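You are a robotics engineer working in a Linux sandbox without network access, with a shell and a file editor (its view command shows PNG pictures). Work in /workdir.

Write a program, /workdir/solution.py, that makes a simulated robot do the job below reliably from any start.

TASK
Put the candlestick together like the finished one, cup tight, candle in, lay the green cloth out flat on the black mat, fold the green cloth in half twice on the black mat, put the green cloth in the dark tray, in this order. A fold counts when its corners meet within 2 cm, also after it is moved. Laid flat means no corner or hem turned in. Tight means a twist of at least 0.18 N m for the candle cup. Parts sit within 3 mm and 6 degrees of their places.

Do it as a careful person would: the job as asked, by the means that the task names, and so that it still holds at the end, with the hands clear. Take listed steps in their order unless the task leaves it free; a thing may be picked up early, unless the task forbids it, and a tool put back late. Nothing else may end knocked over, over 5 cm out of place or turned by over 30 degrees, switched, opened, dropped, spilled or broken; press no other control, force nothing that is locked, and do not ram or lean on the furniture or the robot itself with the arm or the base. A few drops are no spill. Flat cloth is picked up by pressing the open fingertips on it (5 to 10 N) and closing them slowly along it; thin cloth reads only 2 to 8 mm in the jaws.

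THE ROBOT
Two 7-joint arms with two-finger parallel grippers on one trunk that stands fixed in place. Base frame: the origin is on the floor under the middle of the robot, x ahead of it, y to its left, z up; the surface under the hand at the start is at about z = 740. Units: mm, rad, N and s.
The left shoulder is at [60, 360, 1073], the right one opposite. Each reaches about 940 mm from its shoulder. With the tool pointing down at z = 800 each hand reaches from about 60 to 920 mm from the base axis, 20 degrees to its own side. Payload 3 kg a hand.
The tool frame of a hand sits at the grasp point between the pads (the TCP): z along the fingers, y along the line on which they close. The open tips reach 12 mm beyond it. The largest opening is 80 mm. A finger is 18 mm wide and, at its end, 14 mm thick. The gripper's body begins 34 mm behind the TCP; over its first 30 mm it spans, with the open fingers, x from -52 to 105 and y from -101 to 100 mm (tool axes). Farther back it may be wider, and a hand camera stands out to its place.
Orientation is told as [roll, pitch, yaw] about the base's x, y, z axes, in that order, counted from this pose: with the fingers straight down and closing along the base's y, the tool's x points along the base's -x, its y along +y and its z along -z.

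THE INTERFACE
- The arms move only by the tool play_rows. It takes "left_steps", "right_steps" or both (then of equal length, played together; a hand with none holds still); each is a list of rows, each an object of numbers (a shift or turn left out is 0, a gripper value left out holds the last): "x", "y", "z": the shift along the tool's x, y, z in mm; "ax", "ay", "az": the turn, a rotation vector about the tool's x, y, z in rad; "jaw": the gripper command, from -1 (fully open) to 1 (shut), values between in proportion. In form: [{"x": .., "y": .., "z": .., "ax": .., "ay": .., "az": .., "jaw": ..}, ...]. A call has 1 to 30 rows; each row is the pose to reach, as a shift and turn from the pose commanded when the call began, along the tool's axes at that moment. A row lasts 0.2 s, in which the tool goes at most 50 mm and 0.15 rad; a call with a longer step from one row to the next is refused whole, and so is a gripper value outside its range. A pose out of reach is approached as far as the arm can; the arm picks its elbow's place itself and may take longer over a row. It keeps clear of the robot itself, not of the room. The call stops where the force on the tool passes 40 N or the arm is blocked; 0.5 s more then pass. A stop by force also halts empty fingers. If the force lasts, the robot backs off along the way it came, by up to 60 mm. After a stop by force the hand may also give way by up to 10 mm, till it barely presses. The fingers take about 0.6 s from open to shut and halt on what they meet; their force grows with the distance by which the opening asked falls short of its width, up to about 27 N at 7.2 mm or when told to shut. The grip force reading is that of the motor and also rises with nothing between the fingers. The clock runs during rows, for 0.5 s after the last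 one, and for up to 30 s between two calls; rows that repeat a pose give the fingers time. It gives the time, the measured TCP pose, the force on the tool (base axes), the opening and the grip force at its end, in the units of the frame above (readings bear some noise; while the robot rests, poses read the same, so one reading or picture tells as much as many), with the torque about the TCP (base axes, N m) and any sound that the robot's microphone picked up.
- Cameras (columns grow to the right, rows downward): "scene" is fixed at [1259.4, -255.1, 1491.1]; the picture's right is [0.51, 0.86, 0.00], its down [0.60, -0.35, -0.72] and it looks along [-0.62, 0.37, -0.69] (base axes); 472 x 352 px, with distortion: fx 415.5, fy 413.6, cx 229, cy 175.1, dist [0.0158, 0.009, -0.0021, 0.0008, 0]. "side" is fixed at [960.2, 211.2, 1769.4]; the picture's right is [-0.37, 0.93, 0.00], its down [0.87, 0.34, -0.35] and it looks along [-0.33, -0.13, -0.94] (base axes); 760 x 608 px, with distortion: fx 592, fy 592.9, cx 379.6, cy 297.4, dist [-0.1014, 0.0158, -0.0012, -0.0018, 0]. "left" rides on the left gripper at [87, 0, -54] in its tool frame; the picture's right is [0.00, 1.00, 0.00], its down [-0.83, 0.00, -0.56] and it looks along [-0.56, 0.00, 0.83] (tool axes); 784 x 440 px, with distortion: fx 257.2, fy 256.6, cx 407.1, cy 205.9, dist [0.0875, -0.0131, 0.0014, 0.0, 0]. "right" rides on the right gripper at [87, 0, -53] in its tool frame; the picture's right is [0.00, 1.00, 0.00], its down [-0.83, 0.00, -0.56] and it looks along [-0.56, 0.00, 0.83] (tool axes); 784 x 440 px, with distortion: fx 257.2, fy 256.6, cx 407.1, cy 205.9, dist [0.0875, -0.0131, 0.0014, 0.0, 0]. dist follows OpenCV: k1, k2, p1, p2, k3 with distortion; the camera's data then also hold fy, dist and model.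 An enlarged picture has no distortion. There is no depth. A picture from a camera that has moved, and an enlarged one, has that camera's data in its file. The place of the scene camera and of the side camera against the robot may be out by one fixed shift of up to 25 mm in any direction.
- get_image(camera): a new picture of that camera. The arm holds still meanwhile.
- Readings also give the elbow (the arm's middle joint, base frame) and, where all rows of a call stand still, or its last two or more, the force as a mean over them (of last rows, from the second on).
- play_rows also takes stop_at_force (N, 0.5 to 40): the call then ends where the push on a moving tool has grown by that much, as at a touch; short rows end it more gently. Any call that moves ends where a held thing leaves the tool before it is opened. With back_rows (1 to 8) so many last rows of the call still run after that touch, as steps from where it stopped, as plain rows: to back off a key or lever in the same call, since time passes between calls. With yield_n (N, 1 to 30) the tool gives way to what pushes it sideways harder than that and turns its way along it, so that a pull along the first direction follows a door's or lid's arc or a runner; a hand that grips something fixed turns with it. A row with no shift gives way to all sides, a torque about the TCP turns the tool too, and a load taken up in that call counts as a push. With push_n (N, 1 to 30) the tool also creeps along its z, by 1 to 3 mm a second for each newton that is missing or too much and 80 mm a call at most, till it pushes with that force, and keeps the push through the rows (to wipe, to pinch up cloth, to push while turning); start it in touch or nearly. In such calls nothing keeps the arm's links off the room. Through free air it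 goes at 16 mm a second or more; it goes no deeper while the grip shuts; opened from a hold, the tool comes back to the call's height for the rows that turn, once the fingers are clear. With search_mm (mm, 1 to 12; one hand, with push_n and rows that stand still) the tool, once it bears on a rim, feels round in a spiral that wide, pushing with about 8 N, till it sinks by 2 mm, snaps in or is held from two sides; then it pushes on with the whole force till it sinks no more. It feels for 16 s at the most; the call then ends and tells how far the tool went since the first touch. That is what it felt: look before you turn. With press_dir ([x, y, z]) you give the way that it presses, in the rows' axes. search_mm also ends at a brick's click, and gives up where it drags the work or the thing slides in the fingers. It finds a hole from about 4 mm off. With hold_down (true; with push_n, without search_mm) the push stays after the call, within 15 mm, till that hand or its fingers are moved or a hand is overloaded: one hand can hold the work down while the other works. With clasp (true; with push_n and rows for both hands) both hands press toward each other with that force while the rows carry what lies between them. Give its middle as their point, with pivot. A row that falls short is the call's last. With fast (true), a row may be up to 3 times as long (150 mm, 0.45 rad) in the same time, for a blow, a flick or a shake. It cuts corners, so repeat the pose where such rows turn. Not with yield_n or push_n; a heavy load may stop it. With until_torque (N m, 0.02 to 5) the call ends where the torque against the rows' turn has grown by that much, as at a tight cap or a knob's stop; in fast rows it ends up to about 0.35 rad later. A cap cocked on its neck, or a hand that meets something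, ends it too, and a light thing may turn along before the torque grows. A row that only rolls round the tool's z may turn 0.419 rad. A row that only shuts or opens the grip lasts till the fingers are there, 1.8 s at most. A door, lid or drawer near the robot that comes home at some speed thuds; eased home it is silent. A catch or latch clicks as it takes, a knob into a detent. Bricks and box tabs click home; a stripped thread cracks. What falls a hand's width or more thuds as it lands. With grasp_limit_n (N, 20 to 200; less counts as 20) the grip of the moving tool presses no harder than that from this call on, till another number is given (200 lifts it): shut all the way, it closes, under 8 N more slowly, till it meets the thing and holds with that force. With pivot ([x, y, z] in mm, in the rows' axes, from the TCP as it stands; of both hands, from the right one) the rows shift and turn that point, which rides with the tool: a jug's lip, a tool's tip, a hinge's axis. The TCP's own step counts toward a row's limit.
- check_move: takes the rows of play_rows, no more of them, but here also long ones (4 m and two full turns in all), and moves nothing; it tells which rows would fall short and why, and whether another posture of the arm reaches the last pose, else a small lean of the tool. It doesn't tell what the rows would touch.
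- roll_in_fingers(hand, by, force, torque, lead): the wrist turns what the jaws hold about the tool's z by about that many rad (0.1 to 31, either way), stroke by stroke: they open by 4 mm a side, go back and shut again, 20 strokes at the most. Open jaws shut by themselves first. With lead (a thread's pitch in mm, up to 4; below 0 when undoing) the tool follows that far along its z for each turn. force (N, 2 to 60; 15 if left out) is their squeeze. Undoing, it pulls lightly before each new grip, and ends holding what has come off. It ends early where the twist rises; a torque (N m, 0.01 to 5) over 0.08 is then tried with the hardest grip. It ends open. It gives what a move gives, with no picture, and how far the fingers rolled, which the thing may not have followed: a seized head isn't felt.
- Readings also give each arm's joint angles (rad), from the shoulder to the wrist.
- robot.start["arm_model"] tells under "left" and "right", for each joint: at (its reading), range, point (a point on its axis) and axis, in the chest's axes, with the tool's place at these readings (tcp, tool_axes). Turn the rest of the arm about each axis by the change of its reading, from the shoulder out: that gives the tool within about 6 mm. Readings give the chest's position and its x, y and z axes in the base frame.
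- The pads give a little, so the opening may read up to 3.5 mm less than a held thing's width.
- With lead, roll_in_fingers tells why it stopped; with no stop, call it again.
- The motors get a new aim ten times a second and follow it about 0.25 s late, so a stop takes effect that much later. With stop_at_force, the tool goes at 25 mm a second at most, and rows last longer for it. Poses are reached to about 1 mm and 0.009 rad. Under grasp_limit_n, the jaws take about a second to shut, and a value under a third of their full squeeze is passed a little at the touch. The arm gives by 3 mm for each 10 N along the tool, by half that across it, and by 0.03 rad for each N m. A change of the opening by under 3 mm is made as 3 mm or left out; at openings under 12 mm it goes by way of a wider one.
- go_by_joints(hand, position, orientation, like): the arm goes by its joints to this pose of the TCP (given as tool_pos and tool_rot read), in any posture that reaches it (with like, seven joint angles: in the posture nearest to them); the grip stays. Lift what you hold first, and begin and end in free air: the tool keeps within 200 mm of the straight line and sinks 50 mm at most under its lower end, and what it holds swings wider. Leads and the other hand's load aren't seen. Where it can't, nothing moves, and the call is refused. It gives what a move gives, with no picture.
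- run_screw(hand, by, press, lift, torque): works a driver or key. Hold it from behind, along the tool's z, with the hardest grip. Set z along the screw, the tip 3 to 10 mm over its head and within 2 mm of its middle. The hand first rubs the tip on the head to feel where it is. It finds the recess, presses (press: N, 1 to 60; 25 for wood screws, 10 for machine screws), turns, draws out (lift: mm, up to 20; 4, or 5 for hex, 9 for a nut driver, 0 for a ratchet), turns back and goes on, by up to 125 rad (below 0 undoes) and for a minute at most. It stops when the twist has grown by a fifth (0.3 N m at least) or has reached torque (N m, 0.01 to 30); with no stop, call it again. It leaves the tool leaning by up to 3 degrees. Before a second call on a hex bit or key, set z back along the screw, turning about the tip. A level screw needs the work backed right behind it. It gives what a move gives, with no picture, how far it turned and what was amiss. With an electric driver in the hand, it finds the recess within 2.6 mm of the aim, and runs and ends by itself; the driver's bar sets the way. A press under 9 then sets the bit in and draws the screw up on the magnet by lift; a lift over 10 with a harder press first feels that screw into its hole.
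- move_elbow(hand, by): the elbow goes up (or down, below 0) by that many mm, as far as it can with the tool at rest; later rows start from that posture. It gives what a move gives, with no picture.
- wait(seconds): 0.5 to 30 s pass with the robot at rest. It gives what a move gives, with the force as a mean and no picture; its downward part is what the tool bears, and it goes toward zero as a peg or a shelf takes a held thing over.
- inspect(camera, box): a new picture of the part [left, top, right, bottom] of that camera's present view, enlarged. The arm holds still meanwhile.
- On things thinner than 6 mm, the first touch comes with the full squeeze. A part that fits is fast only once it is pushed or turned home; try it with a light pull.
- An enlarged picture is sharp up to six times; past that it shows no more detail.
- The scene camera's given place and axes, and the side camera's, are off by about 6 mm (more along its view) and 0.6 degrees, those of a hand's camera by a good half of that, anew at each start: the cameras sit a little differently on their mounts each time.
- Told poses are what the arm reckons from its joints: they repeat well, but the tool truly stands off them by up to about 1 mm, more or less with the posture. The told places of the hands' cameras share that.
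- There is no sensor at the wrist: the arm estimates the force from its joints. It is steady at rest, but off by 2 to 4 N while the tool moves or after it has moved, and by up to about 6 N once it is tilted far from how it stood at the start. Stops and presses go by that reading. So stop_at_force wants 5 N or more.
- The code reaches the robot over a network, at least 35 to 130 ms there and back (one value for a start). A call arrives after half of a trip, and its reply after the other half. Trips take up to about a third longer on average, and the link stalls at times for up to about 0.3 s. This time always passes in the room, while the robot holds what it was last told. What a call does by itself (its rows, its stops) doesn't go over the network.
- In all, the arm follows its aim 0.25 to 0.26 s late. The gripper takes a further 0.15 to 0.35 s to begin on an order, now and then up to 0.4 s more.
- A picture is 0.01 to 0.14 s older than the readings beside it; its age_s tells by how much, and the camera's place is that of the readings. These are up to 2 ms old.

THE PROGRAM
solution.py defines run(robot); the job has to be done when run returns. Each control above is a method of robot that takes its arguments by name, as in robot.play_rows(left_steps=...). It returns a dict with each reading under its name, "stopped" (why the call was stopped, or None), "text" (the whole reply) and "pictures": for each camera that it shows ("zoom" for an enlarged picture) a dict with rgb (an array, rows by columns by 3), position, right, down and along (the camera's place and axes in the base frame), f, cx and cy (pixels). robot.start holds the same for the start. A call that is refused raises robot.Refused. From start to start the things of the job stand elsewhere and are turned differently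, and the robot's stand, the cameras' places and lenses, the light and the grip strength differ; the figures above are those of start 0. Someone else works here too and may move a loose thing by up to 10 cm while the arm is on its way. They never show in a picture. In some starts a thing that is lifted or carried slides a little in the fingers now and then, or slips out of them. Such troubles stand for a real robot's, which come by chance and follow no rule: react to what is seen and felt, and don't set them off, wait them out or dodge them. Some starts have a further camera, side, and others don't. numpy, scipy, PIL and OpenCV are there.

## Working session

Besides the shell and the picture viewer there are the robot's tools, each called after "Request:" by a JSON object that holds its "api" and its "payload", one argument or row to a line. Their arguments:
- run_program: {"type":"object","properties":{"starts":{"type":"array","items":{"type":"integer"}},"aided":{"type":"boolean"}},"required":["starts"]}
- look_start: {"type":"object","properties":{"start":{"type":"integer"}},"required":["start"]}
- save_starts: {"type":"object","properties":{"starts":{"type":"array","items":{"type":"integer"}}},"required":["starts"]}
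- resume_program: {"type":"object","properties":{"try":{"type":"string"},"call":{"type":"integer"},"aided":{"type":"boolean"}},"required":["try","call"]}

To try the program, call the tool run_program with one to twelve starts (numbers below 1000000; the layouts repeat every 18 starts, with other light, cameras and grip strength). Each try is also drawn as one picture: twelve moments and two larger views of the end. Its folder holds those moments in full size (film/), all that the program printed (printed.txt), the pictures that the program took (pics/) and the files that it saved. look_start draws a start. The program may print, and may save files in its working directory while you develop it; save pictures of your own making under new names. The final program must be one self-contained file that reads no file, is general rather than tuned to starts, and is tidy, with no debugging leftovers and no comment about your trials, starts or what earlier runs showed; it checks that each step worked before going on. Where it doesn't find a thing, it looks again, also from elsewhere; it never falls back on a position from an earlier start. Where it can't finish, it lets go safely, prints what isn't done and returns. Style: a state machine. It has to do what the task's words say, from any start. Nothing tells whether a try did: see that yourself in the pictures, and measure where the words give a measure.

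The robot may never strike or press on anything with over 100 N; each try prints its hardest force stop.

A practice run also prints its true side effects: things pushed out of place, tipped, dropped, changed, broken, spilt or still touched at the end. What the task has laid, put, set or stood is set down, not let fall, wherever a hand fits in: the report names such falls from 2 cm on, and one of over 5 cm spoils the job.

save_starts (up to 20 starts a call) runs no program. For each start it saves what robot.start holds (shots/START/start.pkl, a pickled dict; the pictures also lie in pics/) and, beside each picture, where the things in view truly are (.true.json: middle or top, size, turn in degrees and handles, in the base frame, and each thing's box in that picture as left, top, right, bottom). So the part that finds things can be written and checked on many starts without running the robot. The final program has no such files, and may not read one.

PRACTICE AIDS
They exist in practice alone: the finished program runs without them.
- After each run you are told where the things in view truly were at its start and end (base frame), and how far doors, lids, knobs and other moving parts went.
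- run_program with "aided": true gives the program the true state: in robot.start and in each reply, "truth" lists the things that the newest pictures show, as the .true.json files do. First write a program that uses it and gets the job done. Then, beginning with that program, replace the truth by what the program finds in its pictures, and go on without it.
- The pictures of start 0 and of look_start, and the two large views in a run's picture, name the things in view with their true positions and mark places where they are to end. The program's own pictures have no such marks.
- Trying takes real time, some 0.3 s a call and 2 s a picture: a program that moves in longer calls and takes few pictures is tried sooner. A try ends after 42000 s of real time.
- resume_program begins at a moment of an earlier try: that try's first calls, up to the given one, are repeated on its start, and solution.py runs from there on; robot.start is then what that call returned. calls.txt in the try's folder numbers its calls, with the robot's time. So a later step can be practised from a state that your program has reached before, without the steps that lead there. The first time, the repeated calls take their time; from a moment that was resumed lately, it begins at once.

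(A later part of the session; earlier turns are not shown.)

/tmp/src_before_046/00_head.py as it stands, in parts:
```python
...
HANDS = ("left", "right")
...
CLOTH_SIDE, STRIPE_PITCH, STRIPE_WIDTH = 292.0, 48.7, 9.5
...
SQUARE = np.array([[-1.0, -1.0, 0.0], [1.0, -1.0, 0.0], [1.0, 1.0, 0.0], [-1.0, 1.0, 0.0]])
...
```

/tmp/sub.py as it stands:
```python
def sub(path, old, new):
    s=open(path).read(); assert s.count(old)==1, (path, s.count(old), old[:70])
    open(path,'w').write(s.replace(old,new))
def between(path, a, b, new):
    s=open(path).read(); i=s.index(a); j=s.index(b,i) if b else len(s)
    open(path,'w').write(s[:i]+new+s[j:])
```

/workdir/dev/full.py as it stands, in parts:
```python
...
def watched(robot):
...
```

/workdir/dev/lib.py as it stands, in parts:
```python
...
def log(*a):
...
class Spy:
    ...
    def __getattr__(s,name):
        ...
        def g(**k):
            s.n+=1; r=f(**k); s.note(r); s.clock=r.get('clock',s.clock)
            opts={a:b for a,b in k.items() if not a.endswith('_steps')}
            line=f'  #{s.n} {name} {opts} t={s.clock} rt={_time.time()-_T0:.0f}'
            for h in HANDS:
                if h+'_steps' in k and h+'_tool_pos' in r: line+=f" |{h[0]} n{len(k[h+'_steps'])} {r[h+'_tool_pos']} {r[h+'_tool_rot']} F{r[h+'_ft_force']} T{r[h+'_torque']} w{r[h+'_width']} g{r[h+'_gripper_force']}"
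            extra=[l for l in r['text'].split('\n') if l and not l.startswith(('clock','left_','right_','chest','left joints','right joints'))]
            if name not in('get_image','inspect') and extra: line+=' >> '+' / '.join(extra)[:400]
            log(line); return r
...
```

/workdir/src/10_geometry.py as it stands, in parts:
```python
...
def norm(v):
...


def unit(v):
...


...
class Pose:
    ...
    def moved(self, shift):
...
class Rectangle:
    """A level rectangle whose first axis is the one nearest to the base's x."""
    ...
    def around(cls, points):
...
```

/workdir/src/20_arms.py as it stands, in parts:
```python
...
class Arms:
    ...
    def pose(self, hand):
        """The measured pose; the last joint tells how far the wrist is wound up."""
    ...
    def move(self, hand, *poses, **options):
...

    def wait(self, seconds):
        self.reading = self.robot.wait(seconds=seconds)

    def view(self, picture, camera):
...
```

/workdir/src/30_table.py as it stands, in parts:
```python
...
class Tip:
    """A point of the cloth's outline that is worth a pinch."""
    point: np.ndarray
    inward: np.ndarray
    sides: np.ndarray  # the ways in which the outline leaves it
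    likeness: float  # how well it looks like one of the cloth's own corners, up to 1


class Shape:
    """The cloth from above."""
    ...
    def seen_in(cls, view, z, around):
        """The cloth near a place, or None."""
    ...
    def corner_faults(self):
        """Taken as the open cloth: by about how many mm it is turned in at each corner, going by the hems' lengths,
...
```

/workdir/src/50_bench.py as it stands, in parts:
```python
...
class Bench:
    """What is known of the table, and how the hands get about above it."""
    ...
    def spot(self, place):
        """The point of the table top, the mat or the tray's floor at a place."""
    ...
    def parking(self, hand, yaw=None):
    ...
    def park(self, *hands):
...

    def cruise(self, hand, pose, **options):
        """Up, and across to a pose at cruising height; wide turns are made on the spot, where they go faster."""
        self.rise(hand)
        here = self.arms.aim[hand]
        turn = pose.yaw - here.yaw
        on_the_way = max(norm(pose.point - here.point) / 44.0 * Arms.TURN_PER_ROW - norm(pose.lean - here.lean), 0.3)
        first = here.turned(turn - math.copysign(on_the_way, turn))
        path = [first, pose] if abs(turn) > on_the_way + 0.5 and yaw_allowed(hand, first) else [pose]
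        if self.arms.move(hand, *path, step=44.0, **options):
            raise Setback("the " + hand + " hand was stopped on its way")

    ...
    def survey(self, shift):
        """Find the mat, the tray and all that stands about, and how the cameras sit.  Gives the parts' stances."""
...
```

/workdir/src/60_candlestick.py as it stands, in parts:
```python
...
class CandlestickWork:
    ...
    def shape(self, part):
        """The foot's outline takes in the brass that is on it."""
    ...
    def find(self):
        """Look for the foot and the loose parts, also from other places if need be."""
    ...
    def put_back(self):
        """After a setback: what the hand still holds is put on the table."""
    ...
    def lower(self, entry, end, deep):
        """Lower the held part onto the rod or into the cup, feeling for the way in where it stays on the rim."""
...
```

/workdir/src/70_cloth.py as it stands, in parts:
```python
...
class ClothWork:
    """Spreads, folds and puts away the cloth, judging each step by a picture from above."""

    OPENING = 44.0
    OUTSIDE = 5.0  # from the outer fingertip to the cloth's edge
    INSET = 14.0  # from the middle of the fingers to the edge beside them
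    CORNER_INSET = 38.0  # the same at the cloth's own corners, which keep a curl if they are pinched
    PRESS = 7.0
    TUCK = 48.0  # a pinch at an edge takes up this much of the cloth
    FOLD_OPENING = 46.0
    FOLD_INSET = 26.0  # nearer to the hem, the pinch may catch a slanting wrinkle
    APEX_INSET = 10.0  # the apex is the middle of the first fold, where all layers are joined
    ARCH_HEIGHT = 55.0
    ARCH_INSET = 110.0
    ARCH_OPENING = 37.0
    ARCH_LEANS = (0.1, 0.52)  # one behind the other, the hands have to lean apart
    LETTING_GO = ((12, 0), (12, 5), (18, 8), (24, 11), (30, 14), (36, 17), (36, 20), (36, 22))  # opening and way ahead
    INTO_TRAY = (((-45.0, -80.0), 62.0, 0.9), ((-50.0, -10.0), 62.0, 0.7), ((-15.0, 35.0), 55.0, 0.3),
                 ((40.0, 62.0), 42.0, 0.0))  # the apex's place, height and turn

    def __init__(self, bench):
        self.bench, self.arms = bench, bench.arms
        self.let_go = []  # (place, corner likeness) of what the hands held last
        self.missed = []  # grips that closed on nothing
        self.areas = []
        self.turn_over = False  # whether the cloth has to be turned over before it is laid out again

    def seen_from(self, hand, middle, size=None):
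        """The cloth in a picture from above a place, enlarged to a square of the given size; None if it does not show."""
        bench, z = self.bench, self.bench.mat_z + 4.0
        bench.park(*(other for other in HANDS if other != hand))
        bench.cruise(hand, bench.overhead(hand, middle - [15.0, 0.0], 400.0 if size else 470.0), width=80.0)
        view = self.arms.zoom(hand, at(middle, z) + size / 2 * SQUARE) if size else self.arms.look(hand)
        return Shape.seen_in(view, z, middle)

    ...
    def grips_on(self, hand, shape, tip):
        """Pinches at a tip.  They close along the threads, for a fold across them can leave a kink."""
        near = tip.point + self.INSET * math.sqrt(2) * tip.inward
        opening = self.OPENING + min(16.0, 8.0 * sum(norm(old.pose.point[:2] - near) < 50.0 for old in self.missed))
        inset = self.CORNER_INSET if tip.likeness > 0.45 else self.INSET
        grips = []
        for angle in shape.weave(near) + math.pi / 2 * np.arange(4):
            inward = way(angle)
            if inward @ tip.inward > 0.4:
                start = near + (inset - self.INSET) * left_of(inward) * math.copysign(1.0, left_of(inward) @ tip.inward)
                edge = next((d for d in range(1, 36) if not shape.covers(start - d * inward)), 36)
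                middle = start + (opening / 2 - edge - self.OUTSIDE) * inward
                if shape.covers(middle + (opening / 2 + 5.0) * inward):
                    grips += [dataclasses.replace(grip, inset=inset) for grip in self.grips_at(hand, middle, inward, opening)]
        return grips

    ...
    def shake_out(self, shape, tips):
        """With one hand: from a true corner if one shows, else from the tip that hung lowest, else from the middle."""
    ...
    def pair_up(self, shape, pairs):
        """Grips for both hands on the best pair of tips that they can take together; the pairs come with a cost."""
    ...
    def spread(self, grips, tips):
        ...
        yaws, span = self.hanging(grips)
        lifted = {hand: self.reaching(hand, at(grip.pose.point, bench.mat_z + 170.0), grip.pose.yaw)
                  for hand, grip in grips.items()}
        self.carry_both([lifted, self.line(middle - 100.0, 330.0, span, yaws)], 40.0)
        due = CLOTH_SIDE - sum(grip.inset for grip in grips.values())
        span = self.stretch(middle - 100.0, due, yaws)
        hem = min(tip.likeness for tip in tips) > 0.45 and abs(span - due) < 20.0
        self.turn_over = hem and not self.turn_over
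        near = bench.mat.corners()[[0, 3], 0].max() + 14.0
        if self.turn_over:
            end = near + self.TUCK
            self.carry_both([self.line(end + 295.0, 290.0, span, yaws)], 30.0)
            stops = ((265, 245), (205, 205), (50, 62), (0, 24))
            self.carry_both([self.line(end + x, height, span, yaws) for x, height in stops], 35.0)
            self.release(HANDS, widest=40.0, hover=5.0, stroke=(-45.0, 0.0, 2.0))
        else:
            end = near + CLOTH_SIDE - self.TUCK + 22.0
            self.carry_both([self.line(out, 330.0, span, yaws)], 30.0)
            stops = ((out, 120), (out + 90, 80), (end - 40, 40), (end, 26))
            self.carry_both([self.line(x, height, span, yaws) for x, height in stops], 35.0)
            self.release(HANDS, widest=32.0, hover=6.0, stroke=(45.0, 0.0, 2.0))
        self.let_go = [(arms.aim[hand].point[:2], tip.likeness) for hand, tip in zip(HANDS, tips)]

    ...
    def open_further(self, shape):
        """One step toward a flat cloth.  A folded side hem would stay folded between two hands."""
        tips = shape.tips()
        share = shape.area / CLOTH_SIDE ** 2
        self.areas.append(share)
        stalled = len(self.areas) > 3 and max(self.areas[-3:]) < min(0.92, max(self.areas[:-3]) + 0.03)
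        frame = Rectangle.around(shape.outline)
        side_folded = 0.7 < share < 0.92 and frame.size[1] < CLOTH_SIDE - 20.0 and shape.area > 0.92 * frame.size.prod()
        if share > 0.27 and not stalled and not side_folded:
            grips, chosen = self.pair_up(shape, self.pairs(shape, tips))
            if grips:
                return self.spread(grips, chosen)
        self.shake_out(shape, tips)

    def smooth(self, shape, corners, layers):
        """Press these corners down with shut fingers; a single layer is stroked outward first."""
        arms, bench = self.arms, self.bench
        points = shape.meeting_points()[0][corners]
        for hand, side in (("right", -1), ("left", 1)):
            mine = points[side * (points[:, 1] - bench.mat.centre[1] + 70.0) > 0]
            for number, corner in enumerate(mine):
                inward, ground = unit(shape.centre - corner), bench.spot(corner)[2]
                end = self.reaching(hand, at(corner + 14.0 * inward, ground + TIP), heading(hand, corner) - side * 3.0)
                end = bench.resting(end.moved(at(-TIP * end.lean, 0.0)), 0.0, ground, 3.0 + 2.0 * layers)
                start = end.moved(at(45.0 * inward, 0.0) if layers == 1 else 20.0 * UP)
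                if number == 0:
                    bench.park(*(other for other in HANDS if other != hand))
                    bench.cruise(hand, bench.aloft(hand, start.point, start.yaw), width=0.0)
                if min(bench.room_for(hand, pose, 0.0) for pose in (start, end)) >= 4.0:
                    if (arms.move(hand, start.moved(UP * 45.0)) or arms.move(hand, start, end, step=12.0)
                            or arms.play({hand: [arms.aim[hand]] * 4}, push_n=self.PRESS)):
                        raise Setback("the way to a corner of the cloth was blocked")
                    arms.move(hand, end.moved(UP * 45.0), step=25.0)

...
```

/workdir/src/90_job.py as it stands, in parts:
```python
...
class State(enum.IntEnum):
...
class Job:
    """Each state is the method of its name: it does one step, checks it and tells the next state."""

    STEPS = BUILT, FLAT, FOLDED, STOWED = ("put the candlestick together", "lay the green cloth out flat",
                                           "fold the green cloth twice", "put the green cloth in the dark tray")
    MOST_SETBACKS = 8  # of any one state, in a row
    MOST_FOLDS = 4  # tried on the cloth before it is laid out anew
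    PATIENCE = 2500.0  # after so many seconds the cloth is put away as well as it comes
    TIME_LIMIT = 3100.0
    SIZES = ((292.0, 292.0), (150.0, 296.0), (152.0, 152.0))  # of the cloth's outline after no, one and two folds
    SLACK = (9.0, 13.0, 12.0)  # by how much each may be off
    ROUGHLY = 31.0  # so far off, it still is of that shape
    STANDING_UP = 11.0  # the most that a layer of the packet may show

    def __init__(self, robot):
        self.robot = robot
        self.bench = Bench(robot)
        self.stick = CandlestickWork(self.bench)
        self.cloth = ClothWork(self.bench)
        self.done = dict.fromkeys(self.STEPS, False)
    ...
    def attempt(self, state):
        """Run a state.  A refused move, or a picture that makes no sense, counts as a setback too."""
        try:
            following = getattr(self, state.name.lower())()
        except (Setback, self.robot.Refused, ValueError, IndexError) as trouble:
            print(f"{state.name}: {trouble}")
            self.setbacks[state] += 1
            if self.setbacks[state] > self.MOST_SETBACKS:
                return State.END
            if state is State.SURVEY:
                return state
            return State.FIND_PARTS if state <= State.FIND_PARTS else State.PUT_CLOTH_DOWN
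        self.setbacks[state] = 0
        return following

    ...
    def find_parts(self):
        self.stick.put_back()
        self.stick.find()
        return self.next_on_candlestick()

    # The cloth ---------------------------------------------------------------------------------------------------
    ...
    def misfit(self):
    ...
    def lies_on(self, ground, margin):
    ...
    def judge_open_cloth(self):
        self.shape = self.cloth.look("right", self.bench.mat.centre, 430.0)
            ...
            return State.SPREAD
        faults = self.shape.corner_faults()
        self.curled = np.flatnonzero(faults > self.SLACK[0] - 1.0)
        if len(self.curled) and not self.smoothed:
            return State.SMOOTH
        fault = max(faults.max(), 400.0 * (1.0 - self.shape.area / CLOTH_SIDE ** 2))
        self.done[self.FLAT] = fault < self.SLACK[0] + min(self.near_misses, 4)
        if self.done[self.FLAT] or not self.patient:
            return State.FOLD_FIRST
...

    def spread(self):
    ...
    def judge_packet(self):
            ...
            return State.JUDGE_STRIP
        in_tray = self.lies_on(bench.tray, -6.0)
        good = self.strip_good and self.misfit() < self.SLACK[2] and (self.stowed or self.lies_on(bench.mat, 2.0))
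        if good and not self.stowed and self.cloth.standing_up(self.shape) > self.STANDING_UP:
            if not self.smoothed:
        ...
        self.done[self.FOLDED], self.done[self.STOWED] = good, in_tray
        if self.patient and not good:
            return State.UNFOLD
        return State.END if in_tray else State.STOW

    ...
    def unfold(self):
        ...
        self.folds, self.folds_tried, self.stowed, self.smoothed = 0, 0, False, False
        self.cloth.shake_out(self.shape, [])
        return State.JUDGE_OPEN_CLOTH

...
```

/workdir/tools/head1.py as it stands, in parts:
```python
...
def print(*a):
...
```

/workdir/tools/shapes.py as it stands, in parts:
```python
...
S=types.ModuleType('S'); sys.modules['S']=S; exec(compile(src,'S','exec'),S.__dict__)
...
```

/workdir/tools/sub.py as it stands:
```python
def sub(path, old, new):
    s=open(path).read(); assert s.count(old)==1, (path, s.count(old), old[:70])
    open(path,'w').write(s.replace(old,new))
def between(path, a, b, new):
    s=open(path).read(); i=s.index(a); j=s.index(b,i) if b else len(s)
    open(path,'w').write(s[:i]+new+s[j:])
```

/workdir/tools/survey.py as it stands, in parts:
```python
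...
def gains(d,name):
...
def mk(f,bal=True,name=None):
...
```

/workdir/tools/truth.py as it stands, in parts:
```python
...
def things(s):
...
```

```bash
cd /workdir; cat > /tmp/e1.py <<'E'
exec(open('/workdir/tools/sub.py').read())
A='/workdir/src/20_arms.py'; B='/workdir/src/50_bench.py'; C='/workdir/src/70_cloth.py'; J='/workdir/src/90_job.py'; T='/workdir/src/30_table.py'
sub(A,'''    def wait(self, seconds):
        self.reading = self.robot.wait(seconds=seconds)
''','''    def wound_up(self, hand):
        """Over a long job the shoulder's first and third joint may creep round against each other."""
        return np.abs(self.reading[hand + "_joint angles"])[[0, 2]].max() > 1.6

    def unwind(self, hand):
        """Take up the present pose anew, with the shoulder's joints in the middle of their ranges."""
        position, orientation, angles = (self.reading[hand + name] for name in ("_tool_pos", "_tool_rot", "_joint angles"))
        with contextlib.suppress(self.robot.Refused):
            self.reading = self.robot.go_by_joints(hand=hand, position=list(position), orientation=list(orientation),
                                                   like=[0.0, 0.0, 0.0, *angles[3:]])
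        self.aim[hand] = self.pose(hand)
''')
sub(B,'''    def cruise(self, hand, pose, **options):''','''    def unwind(self):
        """Bring empty arms that are wound up back to their usual posture, well above all things."""
        for hand in filter(self.arms.wound_up, HANDS):
            self.park(*HANDS)
            self.arms.move(hand, self.parking(hand).moved([-40.0, 0.0, 90.0]))
            self.arms.unwind(hand)
            self.park(hand)

    def cruise(self, hand, pose, **options):''')
sub(J,'''        try:
            following = getattr(self, state.name.lower())()
''','''        try:
            if state not in (State.FIND_PARTS, State.PUT_CLOTH_DOWN):
                self.bench.unwind()
            following = getattr(self, state.name.lower())()
''')
sub(J,'''        self.stick.put_back()
        self.stick.find()
''','''        self.stick.put_back()
        self.bench.unwind()
        self.stick.find()
''')
# C
sub(C,'''((-15.0, 35.0), 55.0, 0.3),
                 ((40.0, 62.0), 42.0, 0.0))''','''((-25.0, 42.0), 55.0, 0.3),
                 ((32.0, 64.0), 42.0, 0.0))''')
sub(C,'''        bench, z = self.bench, self.bench.mat_z + 4.0
''','''        bench, z = self.bench, self.bench.spot(middle)[2] + 4.0
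''')
sub(J,'''    SLACK = (9.0, 13.0, 12.0)  # by how much each may be off
''','''    SLACK = (12.0, 13.0, 9.2)  # by how much each may be off
    SLACK_IN_TRAY = 15.0  # its wall may raise an edge
''')
sub(J,'''        self.curled = np.flatnonzero(faults > self.SLACK[0] - 1.0)
''','''        self.curled = np.flatnonzero(faults > 0.7 * self.SLACK[0])
''')
sub(J,'''400.0 * (1.0 - self.shape.area / CLOTH_SIDE ** 2))
        self.done[self.FLAT] = fault < self.SLACK[0] + min(self.near_misses, 4)''','''500.0 * (1.0 - self.shape.area / CLOTH_SIDE ** 2))
        self.done[self.FLAT] = fault < self.SLACK[0] + min(self.near_misses, 3)''')
between(J,'''        in_tray = self.lies_on(bench.tray, -6.0)
''','''        if good and not self.stowed and''','''        in_tray = self.lies_on(bench.tray, 3.0)
        good = self.strip_good and (self.misfit() < self.SLACK_IN_TRAY if self.stowed
                                    else self.misfit() < self.SLACK[2] and self.lies_on(bench.mat, 2.0))
''')
sub(J,'''        if self.patient and not good:
''','''        if self.patient and (not good or (not in_tray and self.setbacks[State.STOW] > 2)):
''')
sub(J,'''        self.cloth.shake_out(self.shape, [])
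''','''        self.setbacks[State.STOW] = 0
        self.cloth.unfold(self.shape)
''')
# F
sub(T,'''    likeness: float  # how well it looks like one of the cloth's own corners, up to 1
''','''    likeness: float  # how well it looks like one of the cloth's own corners, up to 1
    depth: float = 0.0  # how much farther in than usual the pinch is to sit
''')
sub(C,'''    FOLD_OPENING = 46.0
''','''    PEEL = 33.0  # so much farther in, both fingertips are on the upper layer and leave the lower ones
    FOLD_OPENING = 46.0
''')
sub(C,'''        self.areas = []
        self.turn_over = False  # whether''','''        self.areas = []  # since it was last shaken out
        self.steps_bunched = 0  # for how many steps it has stayed far from open
        self.turn_over = False  # whether''')
sub(C,'''(opening / 2 - edge - self.OUTSIDE) * inward
''','''(opening / 2 - edge - self.OUTSIDE + tip.depth) * inward
''')
sub(C,'''        near = bench.mat.corners()[[0, 3], 0].max() + 14.0
        if self.turn_over:
            end = near + self.TUCK
''','''        near, tuck = bench.mat.corners()[[0, 3], 0].max() + 14.0, self.TUCK + min(tip.depth for tip in tips)
        if self.turn_over:
            end = near + tuck
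''')
sub(C,'''near + CLOTH_SIDE - self.TUCK + 22.0''','''near + CLOTH_SIDE - tuck + 22.0''')
sub(C,'''        """One step toward a flat cloth.  A folded side hem would stay folded between two hands."""
        tips = shape.tips()
        share = shape.area / CLOTH_SIDE ** 2
        self.areas.append(share)
''','''        """One step toward a flat cloth.  A folded side hem would stay folded between two hands, and layers that keep
        together have to be peeled apart."""
        tips = shape.tips()
        share = shape.area / CLOTH_SIDE ** 2
        self.areas.append(share)
        self.steps_bunched = (self.steps_bunched + 1) * (share < 0.62)
        if self.steps_bunched > 2 and self.steps_bunched % 2 == 0:
            tips = [dataclasses.replace(tip, depth=self.PEEL * (tip.likeness > 0.45)) for tip in tips]
''')
sub(C,'''    def smooth(self, shape, corners, layers):''','''    def unfold(self, shape):
        """Lift the upper layer by its free corners: a strip's with both hands, a packet's with one."""
        self.areas, self.steps_bunched, self.turn_over = [], 0, False
        corners, axes = shape.corners(), Rectangle.around(shape.outline).axes
        right, left = (Tip(corners[k], unit(-SQUARE[k, :2] @ axes), axes, 1.0, self.PEEL) for k in (0, 3))
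        if norm(left.point - right.point) > 0.8 * CLOTH_SIDE:
            grips, chosen = self.pair_up(shape, [(0.0, left, right)])
            if grips:
                return self.spread(grips, chosen)
        self.shake_out(shape, [right])

    def smooth(self, shape, corners, layers):''')
E
python /tmp/e1.py; grep -n "\.wait(" src/*.py; sed -n '/def judge_packet/,/def put_cloth_down/p' src/90_job.py
```

```text
    def judge_packet(self):
        bench = self.bench
        self.shape = self.cloth.look("left", bench.tray.centre if self.stowed else bench.mat.centre + [-60.0, 15.0], 290.0)
        if not self.stowed and not self.fold_came_about():
            return State.JUDGE_STRIP
        in_tray = self.lies_on(bench.tray, 3.0)
        good = self.strip_good and (self.misfit() < self.SLACK_IN_TRAY if self.stowed
                                    else self.misfit() < self.SLACK[2] and self.lies_on(bench.mat, 2.0))
        if good and not self.stowed and self.cloth.standing_up(self.shape) > self.STANDING_UP:
            if not self.smoothed:
                self.curled = [0]
                return State.SMOOTH
            good = False
        self.done[self.FOLDED], self.done[self.STOWED] = good, in_tray
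        if self.patient and (not good or (not in_tray and self.setbacks[State.STOW] > 2)):
            return State.UNFOLD
        return State.END if in_tray else State.STOW

    def stow(self):
        self.bench.check_tray()
        self.cloth.stow(self.shape)
        self.stowed = True
        return State.JUDGE_PACKET

    def unfold(self):
        self.done.update(dict.fromkeys(self.STEPS[1:], False))
        self.folds, self.folds_tried, self.stowed, self.smoothed = 0, 0, False, False
        self.setbacks[State.STOW] = 0
        self.cloth.unfold(self.shape)
        return State.JUDGE_OPEN_CLOTH

    def put_cloth_down(self):
```

```bash
cd /workdir; python - <<'E'
exec(open('/workdir/tools/sub.py').read())
sub('/workdir/dev/lib.py',""" g{r[h+'_gripper_force']}\"""",""" g{r[h+'_gripper_force']} J{np.round(r[h+'_joint angles'][:3],2).tolist()}\"""")
E
cat tools/dry_job.py; python tools/build.py lib dbg stick1 full; mkdir -p /tmp/w; cd /tmp/w; (time python /workdir/tools/dry_job.py 0 0 2>&1 | tail -8) 2>&1 & (time python /workdir/tools/dry_job.py 1 3 5 2>&1 | tail -12) 2>&1; wait
```

```text
# whole job on the stand-in; the cloth is a drawn rectangle that jumps from step to step
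exec(open('/workdir/tools/fake3.py').read())
for d in 'lib dbg stick1 full cloth4 cloth5'.split(): exec(open(f'/workdir/dev/{d}.py').read())
import time
class Fake4(Fake3):
    clothy=False; V=0
    def put(s,x,y,a,b,t=0.03): s.rect=Rectangle(np.array([x,y+s.dy],float),np.array([a,b],float),t)
    def play_rows(s,**k):
        if not s.clothy: r=super().play_rows(**k)
        else:
            s.held=2.5; r=Fake.play_rows(s,**k); b=s.job.bench
            for h in HANDS:
                if h+'_steps' in k:
                    P=s.P[h]; w=r[h+'_width']; z=hand_points(P,w)[:,2].min()-742; room=b.room_for(h,P,w)
                    if s.V or z<-1 or room<4: print('  ',h[0],P.point.round(),round(P.yaw,2),P.lean,'w',round(w),'low',round(z),'room',round(room))
        r['clock']=round(s.t,1); return r
    def render(s,h,box=None):
        c=super().render(h,box); v=View(c,h); im=c['rgb']; yy,xx=np.mgrid[:440,:784]; G=v.on_plane(np.c_[xx.ravel(),yy.ravel()],746.).reshape(440,784,3)
        m=s.rect.outside(G)<0; im[m]=(60,150,100); im[m&((s.rect.local(G)[...,0]+s.rect.size[0]/2)%48.7<9.5)]=(215,215,210); return c
for k in map(int,sys.argv[2:]):
    if os.path.exists('log.txt'): os.remove('log.txt')
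    rng=np.random.default_rng(k); drops={} if k<18 else {p:rng.choice(p.falls) for p in rng.choice(np.array(PARTS[1:],object),2,replace=False)}
    r=Fake4(k%18,drops=drops,seed=k); r.V=int(sys.argv[1])>1; r.put(760,120,120,140,0.5); t=time.process_time()
    spy,job=watched(r); r.job=job; w=job.cloth; w.stretch=lambda *a:262.; seq=iter([(750,90,190,200,.3),(745,80,292,292)]*9); bad=[1]
    if os.environ.get('INS'): instrument(spy,job)
    def after(name,then):
        f=getattr(w,name)
        def g(*a): r.clothy=True; print('CLOTH',name,round(r.t)); f(*a); then()
        setattr(w,name,g)
    after('open_further',lambda: r.put(*next(seq))); after('fold_first',lambda: r.put(686,85,150,296)); after('smooth',lambda:0)
    after("fold_second",lambda: r.put(700,130-(r.dy>50)*80,152,152)); after('stow',lambda: r.put(755,392,*((170,175) if bad and bad.pop() else (152,152))))
    sh=w.shake_out; w.shake_out=lambda s,tips:(sh(s,tips),tips or r.put(760,120,150,170,0.5))
    if int(sys.argv[1]):
        job.survey(); job.done[job.BUILT]=True; r.clothy=True; r.at={p:b+[0,-900,0] for p,b in r.at.items()}; job.bench.standing={'foot':[(np.array([610,-390+r.dy]),46,26),(np.array([610,-390+r.dy]),27,246)]}
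        job.survey=lambda:State.JUDGE_OPEN_CLOTH
    job.run(); os.rename('log.txt',f'log{k}.txt')
    print(k,sum(job.done.values()),'sim',round(r.t),'calls',r.n,'cpu',round(time.process_time()-t),'site',r.at[FOOT][:2],[round(b[2]-740) for b in r.at.values()],{a:round(b) for a,b in r.worst.items() if b<12},flush=True)
2830 lines
3 4 sim 403 calls 205 cpu 30 site [ 750. -954.] [0, 0, 0, 0, 0, 0, 0] {}
CLOTH open_further 38
CLOTH open_further 67
CLOTH fold_first 99
CLOTH fold_second 130
CLOTH stow 182
CLOTH open_further 232
CLOTH open_further 262
CLOTH fold_first 293
CLOTH fold_second 325
CLOTH stow 377
5 4 sim 402 calls 204 cpu 31 site [  792. -1061.] [0, 0, 0, 0, 0, 0, 0] {}

real	1m1.961s
user	0m59.597s
sys	0m2.578s
CLOTH fold_second 407
CLOTH stow 459
CLOTH open_further 510
CLOTH open_further 540
CLOTH fold_first 571
CLOTH fold_second 602
CLOTH stow 654
0 4 sim 679 calls 400 cpu 77 site [ 605.  -390.3] [0, 28, 54, 104, 120, 131, 146] {'table': 7, 'candle': 11}

real	1m15.728s
user	1m15.189s
sys	0m2.707s
```

```bash
cd /workdir; cat > dev/unw.py <<'E'
def run(robot):
    spy=Spy(robot); b=Bench(spy); a=b.arms
    J=lambda:[np.round(a.reading[h+'_joint angles'],2).tolist() for h in HANDS]
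    b.park(*HANDS); print('parked',J())
    for sign in (1,-1):
        for h in HANDS:
            a.move(h,b.parking(h,2.0*sign*(1 if h=='right' else -1) if sign>0 else 0.3).moved([-40,0,90])); j=a.reading[h+'_joint angles']
            try:
                a.reading=spy.go_by_joints(hand=h,position=a.reading[h+'_tool_pos'],orientation=a.reading[h+'_tool_rot'],like=[2.6*sign,-j[1],-2.6*sign,*j[3:]]); a.aim[h]=a.pose(h)
            except spy.Refused as e: print('refused',e)
        b.park(*HANDS); print('wound',a.reading['clock'],J())
        b.unwind(); print('unwound',a.reading['clock'],J(),[(a.pose(h).point.round(),round(a.pose(h).yaw,2),round(a.aim[h].yaw,2)) for h in HANDS])
E
python tools/build.py lib unw
```

```text
2713 lines
```

Request:
{"api": "run_program", "payload": {
  "starts": [1],
  "aided": true
}}

```text
start 1: the program ran to its end; ended at 71 s after 24 calls; force stops 0; side effects: none; picture: runs/047_start1/film.png
truly, at the start (base frame, mm): candlestick foot middle [778.0, -172.0, 810.0], turned -103.0 degrees; brass ball middle [650.0, -143.0, 753.0], turned -101.0 degrees; brass stem middle [687.0, -214.0, 765.0], turned -78.0 degrees; brass collar middle [905.0, -156.0, 748.0], turned -72.0 degrees; drip pan middle [618.0, -211.0, 748.0], turned -103.0 degrees; red candle middle [770.0, -260.0, 790.0], turned -84.0 degrees; candle cup middle [784.0, -311.0, 758.0], turned -156.0 degrees; green cloth middle [759.0, 109.0, 764.0], its own corners [[753.0, 122.0, 743.0], [726.0, 15.0, 744.0], [723.0, 123.0, 762.0], [767.0, 234.0, 743.0]], 20% lying open; black mat top [760.0, 90.0, 742.0], turned -90.0 degrees; dark tray top [755.0, 400.0, 745.0], turned -90.0 degrees; mallet rest middle [700.0, -382.0, 768.0],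 turned -90.0 degrees; gong post middle [850.0, -382.0, 857.0], turned -90.0 degrees; mallet rest middle [700.0, -438.0, 768.0], turned -90.0 degrees; red crest middle [772.0, -410.0, 771.0], turned -90.0 degrees; gong post middle [850.0, -438.0, 857.0], turned -90.0 degrees; drilled parts block middle [775.0, -410.0, 751.0], turned -90.0 degrees
truly, at the end (base frame, mm): candlestick foot middle [778.0, -172.0, 810.0], turned -103.0 degrees; brass ball middle [650.0, -143.0, 753.0], turned -101.0 degrees; brass stem middle [687.0, -214.0, 765.0], turned -78.0 degrees; brass collar middle [905.0, -156.0, 748.0], turned -72.0 degrees; drip pan middle [618.0, -211.0, 748.0], turned -103.0 degrees; red candle middle [770.0, -260.0, 790.0], turned -84.0 degrees; candle cup middle [784.0, -311.0, 758.0], turned -156.0 degrees; green cloth middle [759.0, 109.0, 764.0], its own corners [[753.0, 122.0, 743.0], [726.0, 15.0, 744.0], [723.0, 123.0, 762.0], [767.0, 234.0, 743.0]], 20% lying open; black mat top [760.0, 90.0, 742.0], turned -90.0 degrees; dark tray top [755.0, 400.0, 745.0], turned -90.0 degrees; mallet rest middle [700.0, -382.0, 768.0], turned -90.0 degrees; mallet rest middle [700.0, -438.0, 768.0], turned -90.0 degrees; dark tray middle [755.0, 400.0, 752.0], turned -90.0 degrees; red crest middle [772.0, -410.0, 771.0], turned -90.0 degrees; gong post middle [850.0, -382.0, 857.0], turned -90.0 degrees; gong post middle [850.0, -438.0, 857.0], turned -90.0 degrees
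parked [[0.03, -0.21, -0.11, 2.34, -0.03, 1.02, -0.06], [0.1, -0.21, 0.03, 2.33, 0.01, 1.01, 0.12]]
wound 20.9 [[2.22, 0.3, -2.35, 2.33, 0.25, 1.04, -2.28], [2.36, 0.32, -2.28, 2.33, 0.28, 1.05, -2.09]]
unwound 35.9 [[-0.04, -0.22, -0.04, 2.34, -0.01, 1.01, -2.09], [0.1, -0.21, 0.02, 2.33, 0.01, 1.02, -1.88]] [(array([ 530.,  400., 1060.]), -2.01, -2.01), (array([ 530., -301., 1061.]), 2.0, 2.0)]
wound 55.5 [[-1.92, 0.61, 1.97, 2.3, -0.61, 1.19, 0.69], [-2.21, 0.29, 2.37, 2.33, -0.23, 1.04, 0.01]]
unwound 70.6 [[0.3, -0.23, -0.36, 2.34, -0.1, 1.02, 0.29], [0.06, -0.21, 0.06, 2.33, 0.01, 1.01, -0.18]] [(array([ 530.,  400., 1060.]), 0.3, 0.3), (array([ 530., -300., 1060.]), 0.3, 0.3)]
```

```bash
cd /workdir; cat tools/survey.py tools/shapes.py | head -60; ls runs/046_start61 | head -50; ls runs/046_start61/pics | tail -12
```

```text
exec(open('/workdir/tools/shapes.py').read())
import re,os,cam
np.set_printoptions(suppress=True,precision=1,linewidth=200)
CAMAX=np.array([[0,1,0],[-.83,0,-.56],[-.56,0,.83]]).T; CAMAX=S.Rotation.from_matrix(CAMAX).as_matrix()
import functools
@functools.cache
def gains(d,name):
    v=mk(f'{d}/000_{name}.png',False); return v.white_balance([v.pose.place(c) for c in S.hand_solids(80.)[:2]])
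def mk(f,bal=True,name=None):
    c=cam.load(f); name=name or ('left' if '_left' in f else 'right')
    v=S.View(c,name,gains(os.path.dirname(f),name) if bal else 1.); ax=v.told_axes@CAMAX.T; p=v.told_position-ax@np.array([87,0,-54.])
    pose=S.Pose.from_axes(p,ax,0.); v.pose=pose; v.file=f
    if '_zoom' not in f:
        for pts in S.hand_skin(80)[:3]: v.paint(v.hidden,pose.place(pts))
        m=2*int(v.focal[0]/60)+1; v.hidden=cv2.dilate(v.hidden,np.ones((m,m),np.uint8))
    return v
def files(d): return sorted(f for f in glob.glob(d+'/pics/*.png') if re.search(r'\d+_(left|right|zoom)\.png',f) and not os.path.basename(f).startswith('000'))
def survey_views(d,n=11,first=0): return [mk(f) for f in files(d)[first:first+n]]
def table_z(d):
    m=re.search(r'^table ([\d.]+)',open(d+'/log.txt').read(),re.M); return float(m.group(1)) if m else 740.
import sys,glob,json,pickle,numpy as np,cv2,types,importlib.util,subprocess
sys.path.insert(0,'/workdir/tools')
from views import load
src=''.join(open(f).read() for f in sorted(glob.glob('/workdir/src/*.py')))
S=types.ModuleType('S'); sys.modules['S']=S; exec(compile(src,'S','exec'),S.__dict__)
def view(v):
    w=S.View(dict(v,dist=list(v['dist'])),'x'); w.hidden=v['hidden']; return w
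def shape(v,around=None):
    return S.Shape.seen_in(view(v),746.,np.mean(v['corners'],0)[:2] if around is None else around)
calls.txt
film
film.png
log.txt
pics
printed.txt
solution.py
top_01.png
top_02.png
top_03.png
top_04.png
top_05.png
top_06.png
top_07.png
top_08.png
top_09.png
top_10.png
top_11.png
top_12.png
top_13.png
top_14.png
top_15.png
top_16.png
top_17.png
top_18.png
top_19.png
top_20.png
top_21.png
top_22.png
top_23.png
top_24.png
top_25.png
861_zoom.json
861_zoom.png
887_zoom.json
887_zoom.png
890_zoom.json
890_zoom.png
891_left.json
891_left.png
894_left.json
894_left.png
908_zoom.json
908_zoom.png
```

```bash
cd /workdir; cat > /tmp/wb.py <<'E'
exec(open('/workdir/tools/survey.py').read())
import json
for k in range(60,72):
    d=f'/workdir/runs/046_start{k}'; out=[]
    for l in open(d+'/log.txt'):
        if not l.startswith('MEAS'): continue
        m=json.loads(l[5:])
        if m['folds']==0 and m['label'] not in('smooth',) : continue
        f=f"{d}/pics/{m['n']:03d}_zoom.png"
        if not os.path.exists(f): continue
        name='right' if m['folds']==0 else 'left'; r=[]
        for bal in (False,True):
            v=mk(f,bal,name); s=S.Shape.seen_in(v,746.,np.mean(m['pts'],0))
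            r.append((s.misfit(S.Job.SIZES[m['folds']]) if m['folds'] else s.corner_faults().max(),s.area))
        out.append(f"{m['folds']}:{r[0][0]:.0f}>{r[1][0]:.0f}({(r[1][1]/r[0][1]-1)*100:+.1f})")
    print(k,(gains(d+'/pics','left')*100).round(),(gains(d+'/pics','right')*100).round(),' '.join(out))
E
python /tmp/wb.py
```

```text
60 [ 95. 100. 104.] [ 97. 100. 107.] 0:30>30(+0.1)
61 [ 98. 100. 102.] [ 95. 100. 102.] 1:144>144(+0.0)
62 [ 97. 100. 106.] [111. 100.  98.] 0:256>256(+0.2) 2:140>108(-48.0)
63 [ 94. 100. 101.] [ 99. 100. 101.] 2:312>313(+0.2)
64 [ 97. 100. 103.] [ 95. 100. 104.] 2:314>314(+0.0) 2:14>14(+0.1) 2:75>75(+0.1)
65 [ 96. 100. 103.] [ 92. 100. 105.] 
66 [103. 100.  94.] [100. 100.  98.] 0:17>17(+0.0)
67 [ 95. 100. 104.] [100. 100. 102.] 0:33>33(-0.0)
68 [ 98. 100. 102.] [ 95. 100. 104.] 0:95>95(+0.0)
69 [ 97. 100. 104.] [ 97. 100. 103.] 
70 [ 98. 100. 102.] [ 86. 100. 112.] 
71 [ 91. 100. 106.] [ 95. 100. 105.] 
```

```bash
cd /workdir; grep -m3 -B6 "^MEAS" runs/046_start61/log.txt | cut -c1-170 | head -30; ls runs/046_start61/pics | grep zoom.png | tr '\n' ' '; grep -n "inspect" runs/046_start61/calls.txt | tail -5
```

```text
STATE judge_open_cloth t 511.4 rt 1928
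> look right 430.0
  #369 play_rows {} t=514.7 rt=1935 |r n12 [686.1, 89.9, 1056.3] [0.006, 0.398, 3.138] F[-3.0, 0.8, -1.6] T[-0.13, -0.56, 0.11] w79.9 g0.1
  #370 inspect {'camera': 'right', 'box': [158, 0, 660, 281]} t=514.7 rt=1936
judge_candlestick area 0.2 truth [[753.0, 122.0, 743.0], [726.0, 14.0, 744.0], [723.0, 123.0, 762.0], [767.0, 234.0, 743.0]] 0.2
RECT 1 370 [759.8 112. ] [ 91.9 242.5] -0.11 0.767 top 807.0
MEAS {"label": "judge_candlestick", "n": 370, "shot": 1, "t": 514.7, "folds": 0, "sides": [37.8, 259.0, 79.1, 269.2], "gaps": [14.7, 13.4, 11.2, 18.7], "area": 17093, "pt
--
> look right 430.0
  #385 play_rows {} t=550.1 rt=2120 |l n8 [530.9, 398.5, 1060.6] [0.002, 0.0, -0.142] F[0.2, -1.4, 0.8] T[-0.09, -0.11, 0.29] w55.6 g0.0
  #386 play_rows {} t=553.4 rt=2128 |r n10 [686.1, 89.1, 1057.5] [0.0, 0.4, 3.138] F[-1.6, 0.2, -2.2] T[-0.07, -0.47, 0.14] w79.9 g0.1
  #387 inspect {'camera': 'right', 'box': [160, 0, 661, 281]} t=553.4 rt=2129
trail area 0.3 truth [[719.0, 34.0, 743.0], [655.0, -4.0, 763.0], [740.0, 156.0, 746.0], [820.0, 104.0, 743.0]] 0.29
RECT 2 387 [763.2  90.8] [297.  135.5] 0.59 0.639 top 794.0
MEAS {"label": "trail", "n": 387, "shot": 2, "t": 553.4, "folds": 0, "sides": [238.8, 131.9, 307.4, 122.4], "gaps": [14.2, 25.0, 26.7, 12.8], "area": 25702, "pts": [[677.
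--
  #407 play_rows {} t=598.1 rt=2438 |r n6 [684.8, 90.4, 1056.4] [0.0, 0.403, -3.142] F[-0.9, 0.3, -1.6] T[-0.11, -0.4, 0.11] w79.9 g0.0
  #408 inspect {'camera': 'right', 'box': [162, 0, 663, 281]} t=598.1 rt=2440
  #409 play_rows {} t=599.4 rt=2443 |r n2 [704.6, 84.0, 1127.5] [-0.001, 0.401, 3.142] F[0.6, 0.9, -0.8] T[-0.05, -0.26, 0.15] w79.9 g0.1
  #410 get_image {'camera': 'right'} t=599.4 rt=2444
away area 0.73 truth [[725.0, -67.0, 752.0], [930.0, -79.0, 750.0], [829.0, 179.0, 747.0], [713.0, 226.0, 743.0]] 0.7
RECT 3 410 [823.6  73.5] [230.4 314.1] 0.02 0.861 top 770.0
MEAS {"label": "away", "n": 410, "shot": 3, "t": 599.4, "folds": 0, "sides": [227.5, 307.1, 200.8, 297.6], "gaps": [1.7, 16.4, 4.0, -0.4], "area": 62286, "pts": [[725.0, 
040_zoom.png 043_zoom.png 060_zoom.png 065_zoom.png 108_zoom.png 111_zoom.png 117_zoom.png 120_zoom.png 128_zoom.png 132_zoom.png 141_zoom.png 146_zoom.png 154_zoom.png 158_zoom.png 171_zoom.png 174_zoom.png 180_zoom.png 184_zoom.png 192_zoom.png 195_zoom.png 201_zoom.png 207_zoom.png 216_zoom.png 219_zoom.png 227_zoom.png 230_zoom.png 243_zoom.png 256_zoom.png 272_zoom.png 288_zoom.png 300_zoom.png 312_zoom.png 328_zoom.png 341_zoom.png 355_zoom.png 373_zoom.png 376_zoom.png 389_zoom.png 392_zoom.png 400_zoom.png 403_zoom.png 411_zoom.png 412_zoom.png 414_zoom.png 432_zoom.png 454_zoom.png 477_zoom.png 502_zoom.png 522_zoom.png 535_zoom.png 554_zoom.png 581_zoom.png 583_zoom.png 602_zoom.png 618_zoom.png 634_zoom.png 652_zoom.png 670_zoom.png 690_zoom.png 716_zoom.png 736_zoom.png 755_zoom.png 780_zoom.png 801_zoom.png 822_zoom.png 842_zoom.png 861_zoom.png 887_zoom.png 890_zoom.png 908_zoom.png 780:780 1369.3 s inspect
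798:798 1411.7 s inspect
824:824 1471.4 s inspect
826:826 1474.1 s inspect
844:844 1515.7 s inspect
```

```bash
cd /workdir; cat > /tmp/wb.py <<'E'
exec(open('/workdir/tools/survey.py').read())
import json
for k in range(60,72):
    d=f'/workdir/runs/046_start{k}'; out=[]
    zs=sorted(glob.glob(d+'/pics/*_zoom.png'),key=lambda f:int(os.path.basename(f).split('_')[0]))
    ns=[int(l.split()[0][1:]) for l in open(d+'/log.txt') if l.startswith('  #') and l.split()[1]=='inspect']
    if len(zs)!=len(ns): print(k,'mismatch',len(zs),len(ns))
    Z=dict(zip(ns,zs))
    for l in open(d+'/log.txt'):
        if not l.startswith('MEAS'): continue
        m=json.loads(l[5:])
        if m['folds']==0 and m['label'] not in('smooth',) or m['label']=='setback' or m['n'] not in Z: continue
        f=Z[m['n']]
        name='right' if m['folds']==0 else 'left'; r=[]
        for bal in (False,True):
            v=mk(f,bal,name); s=S.Shape.seen_in(v,746.,np.mean(m['pts'],0))
            r.append((s.misfit(S.Job.SIZES[m['folds']]) if m['folds'] else s.corner_faults().max(),s.area))
        out.append(f"{m['folds']}:{r[0][0]:.0f}>{r[1][0]:.0f}({(r[1][1]/r[0][1]-1)*100:+.1f})")
    print(k,' '.join(out))
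E
python /tmp/wb.py
```

```text
60 0:15>14(+0.0) 0:8>8(+0.1) 1:11>11(+0.0) 0:13>13(+0.1) 0:18>18(+0.0) 0:13>14(+0.0) 0:9>9(+0.1) 1:8>8(+0.2) 2:114>114(+0.1) 2:20>20(+0.2)
61 0:7>7(+0.1) 0:8>8(+0.1) 1:5>6(-0.0) 2:122>122(+0.0) 2:5>5(+0.1) 0:14>13(+0.1) 1:9>9(+0.0) 2:131>130(-0.0) 2:10>10(+0.1)
62 0:12>12(-0.6) 0:11>11(+0.0) 1:9>9(+0.1) 2:92>92(+0.1) 2:6>6(+0.1) 0:45>44(+0.0) 1:14>14(+0.1) 2:166>166(+0.2) 2:8>8(+0.1)
63 0:10>10(+0.0) 1:4>4(+0.0) 0:23>23(+0.0) 0:13>13(+0.0) 0:13>13(+0.0) 0:6>6(+0.0) 1:9>10(+0.2) 2:19>20(+0.2) 0:12>12(+0.0) 1:8>8(+0.2) 2:133>132(+0.1) 2:10>10(+0.2)
64 0:3>3(+0.1) 1:7>7(+0.0) 2:128>128(+0.0) 2:6>6(+0.1)
65 0:11>11(+0.2) 1:8>9(+0.1) 2:151>151(+0.1) 2:107>108(+0.1) 2:14>13(+0.1) 0:10>10(+0.2) 1:4>3(+0.2)
66 0:9>9(+0.1) 1:15>14(+0.4) 0:10>11(+0.1) 0:7>7(+0.1) 1:9>9(+0.2) 2:22>23(+0.6) 0:15>15(+0.0) 0:28>28(+0.0)
67 0:23>23(-0.0) 0:8>8(-0.0) 1:18>18(+0.2) 0:16>16(-0.0)
68 0:11>11(+0.1) 0:12>12(+0.1) 0:13>12(+0.1) 0:7>7(+0.1) 1:9>9(+0.0) 2:113>113(+0.0) 2:14>14(+0.1) 0:10>10(+0.1) 1:10>10(+0.0) 2:114>114(-0.0) 2:11>11(+0.1)
69 0:4>3(+0.1) 1:11>11(+0.0) 2:15>15(+0.1) 0:10>10(+0.0) 1:12>12(+0.1) 2:117>116(+0.1) 2:20>18(+0.4)
70 
71 0:12>11(+0.1) 1:4>4(+0.1) 2:122>123(+0.1) 2:10>10(+0.4)
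```

```bash
cd /workdir; python - <<'E'
s=open('dev/full.py').read()
s=s[:s.index('def run(robot):')]+'''def run(robot):
    spy,job=watched(robot)
    try: job.run()
    finally: log('JOB END',spy.clock,job.done)
'''
open('dev/logged.py','w').write(s)
E
cp -r src /tmp/src_048; python tools/build.py lib dbg stick1 logged
```

```text
2821 lines
```

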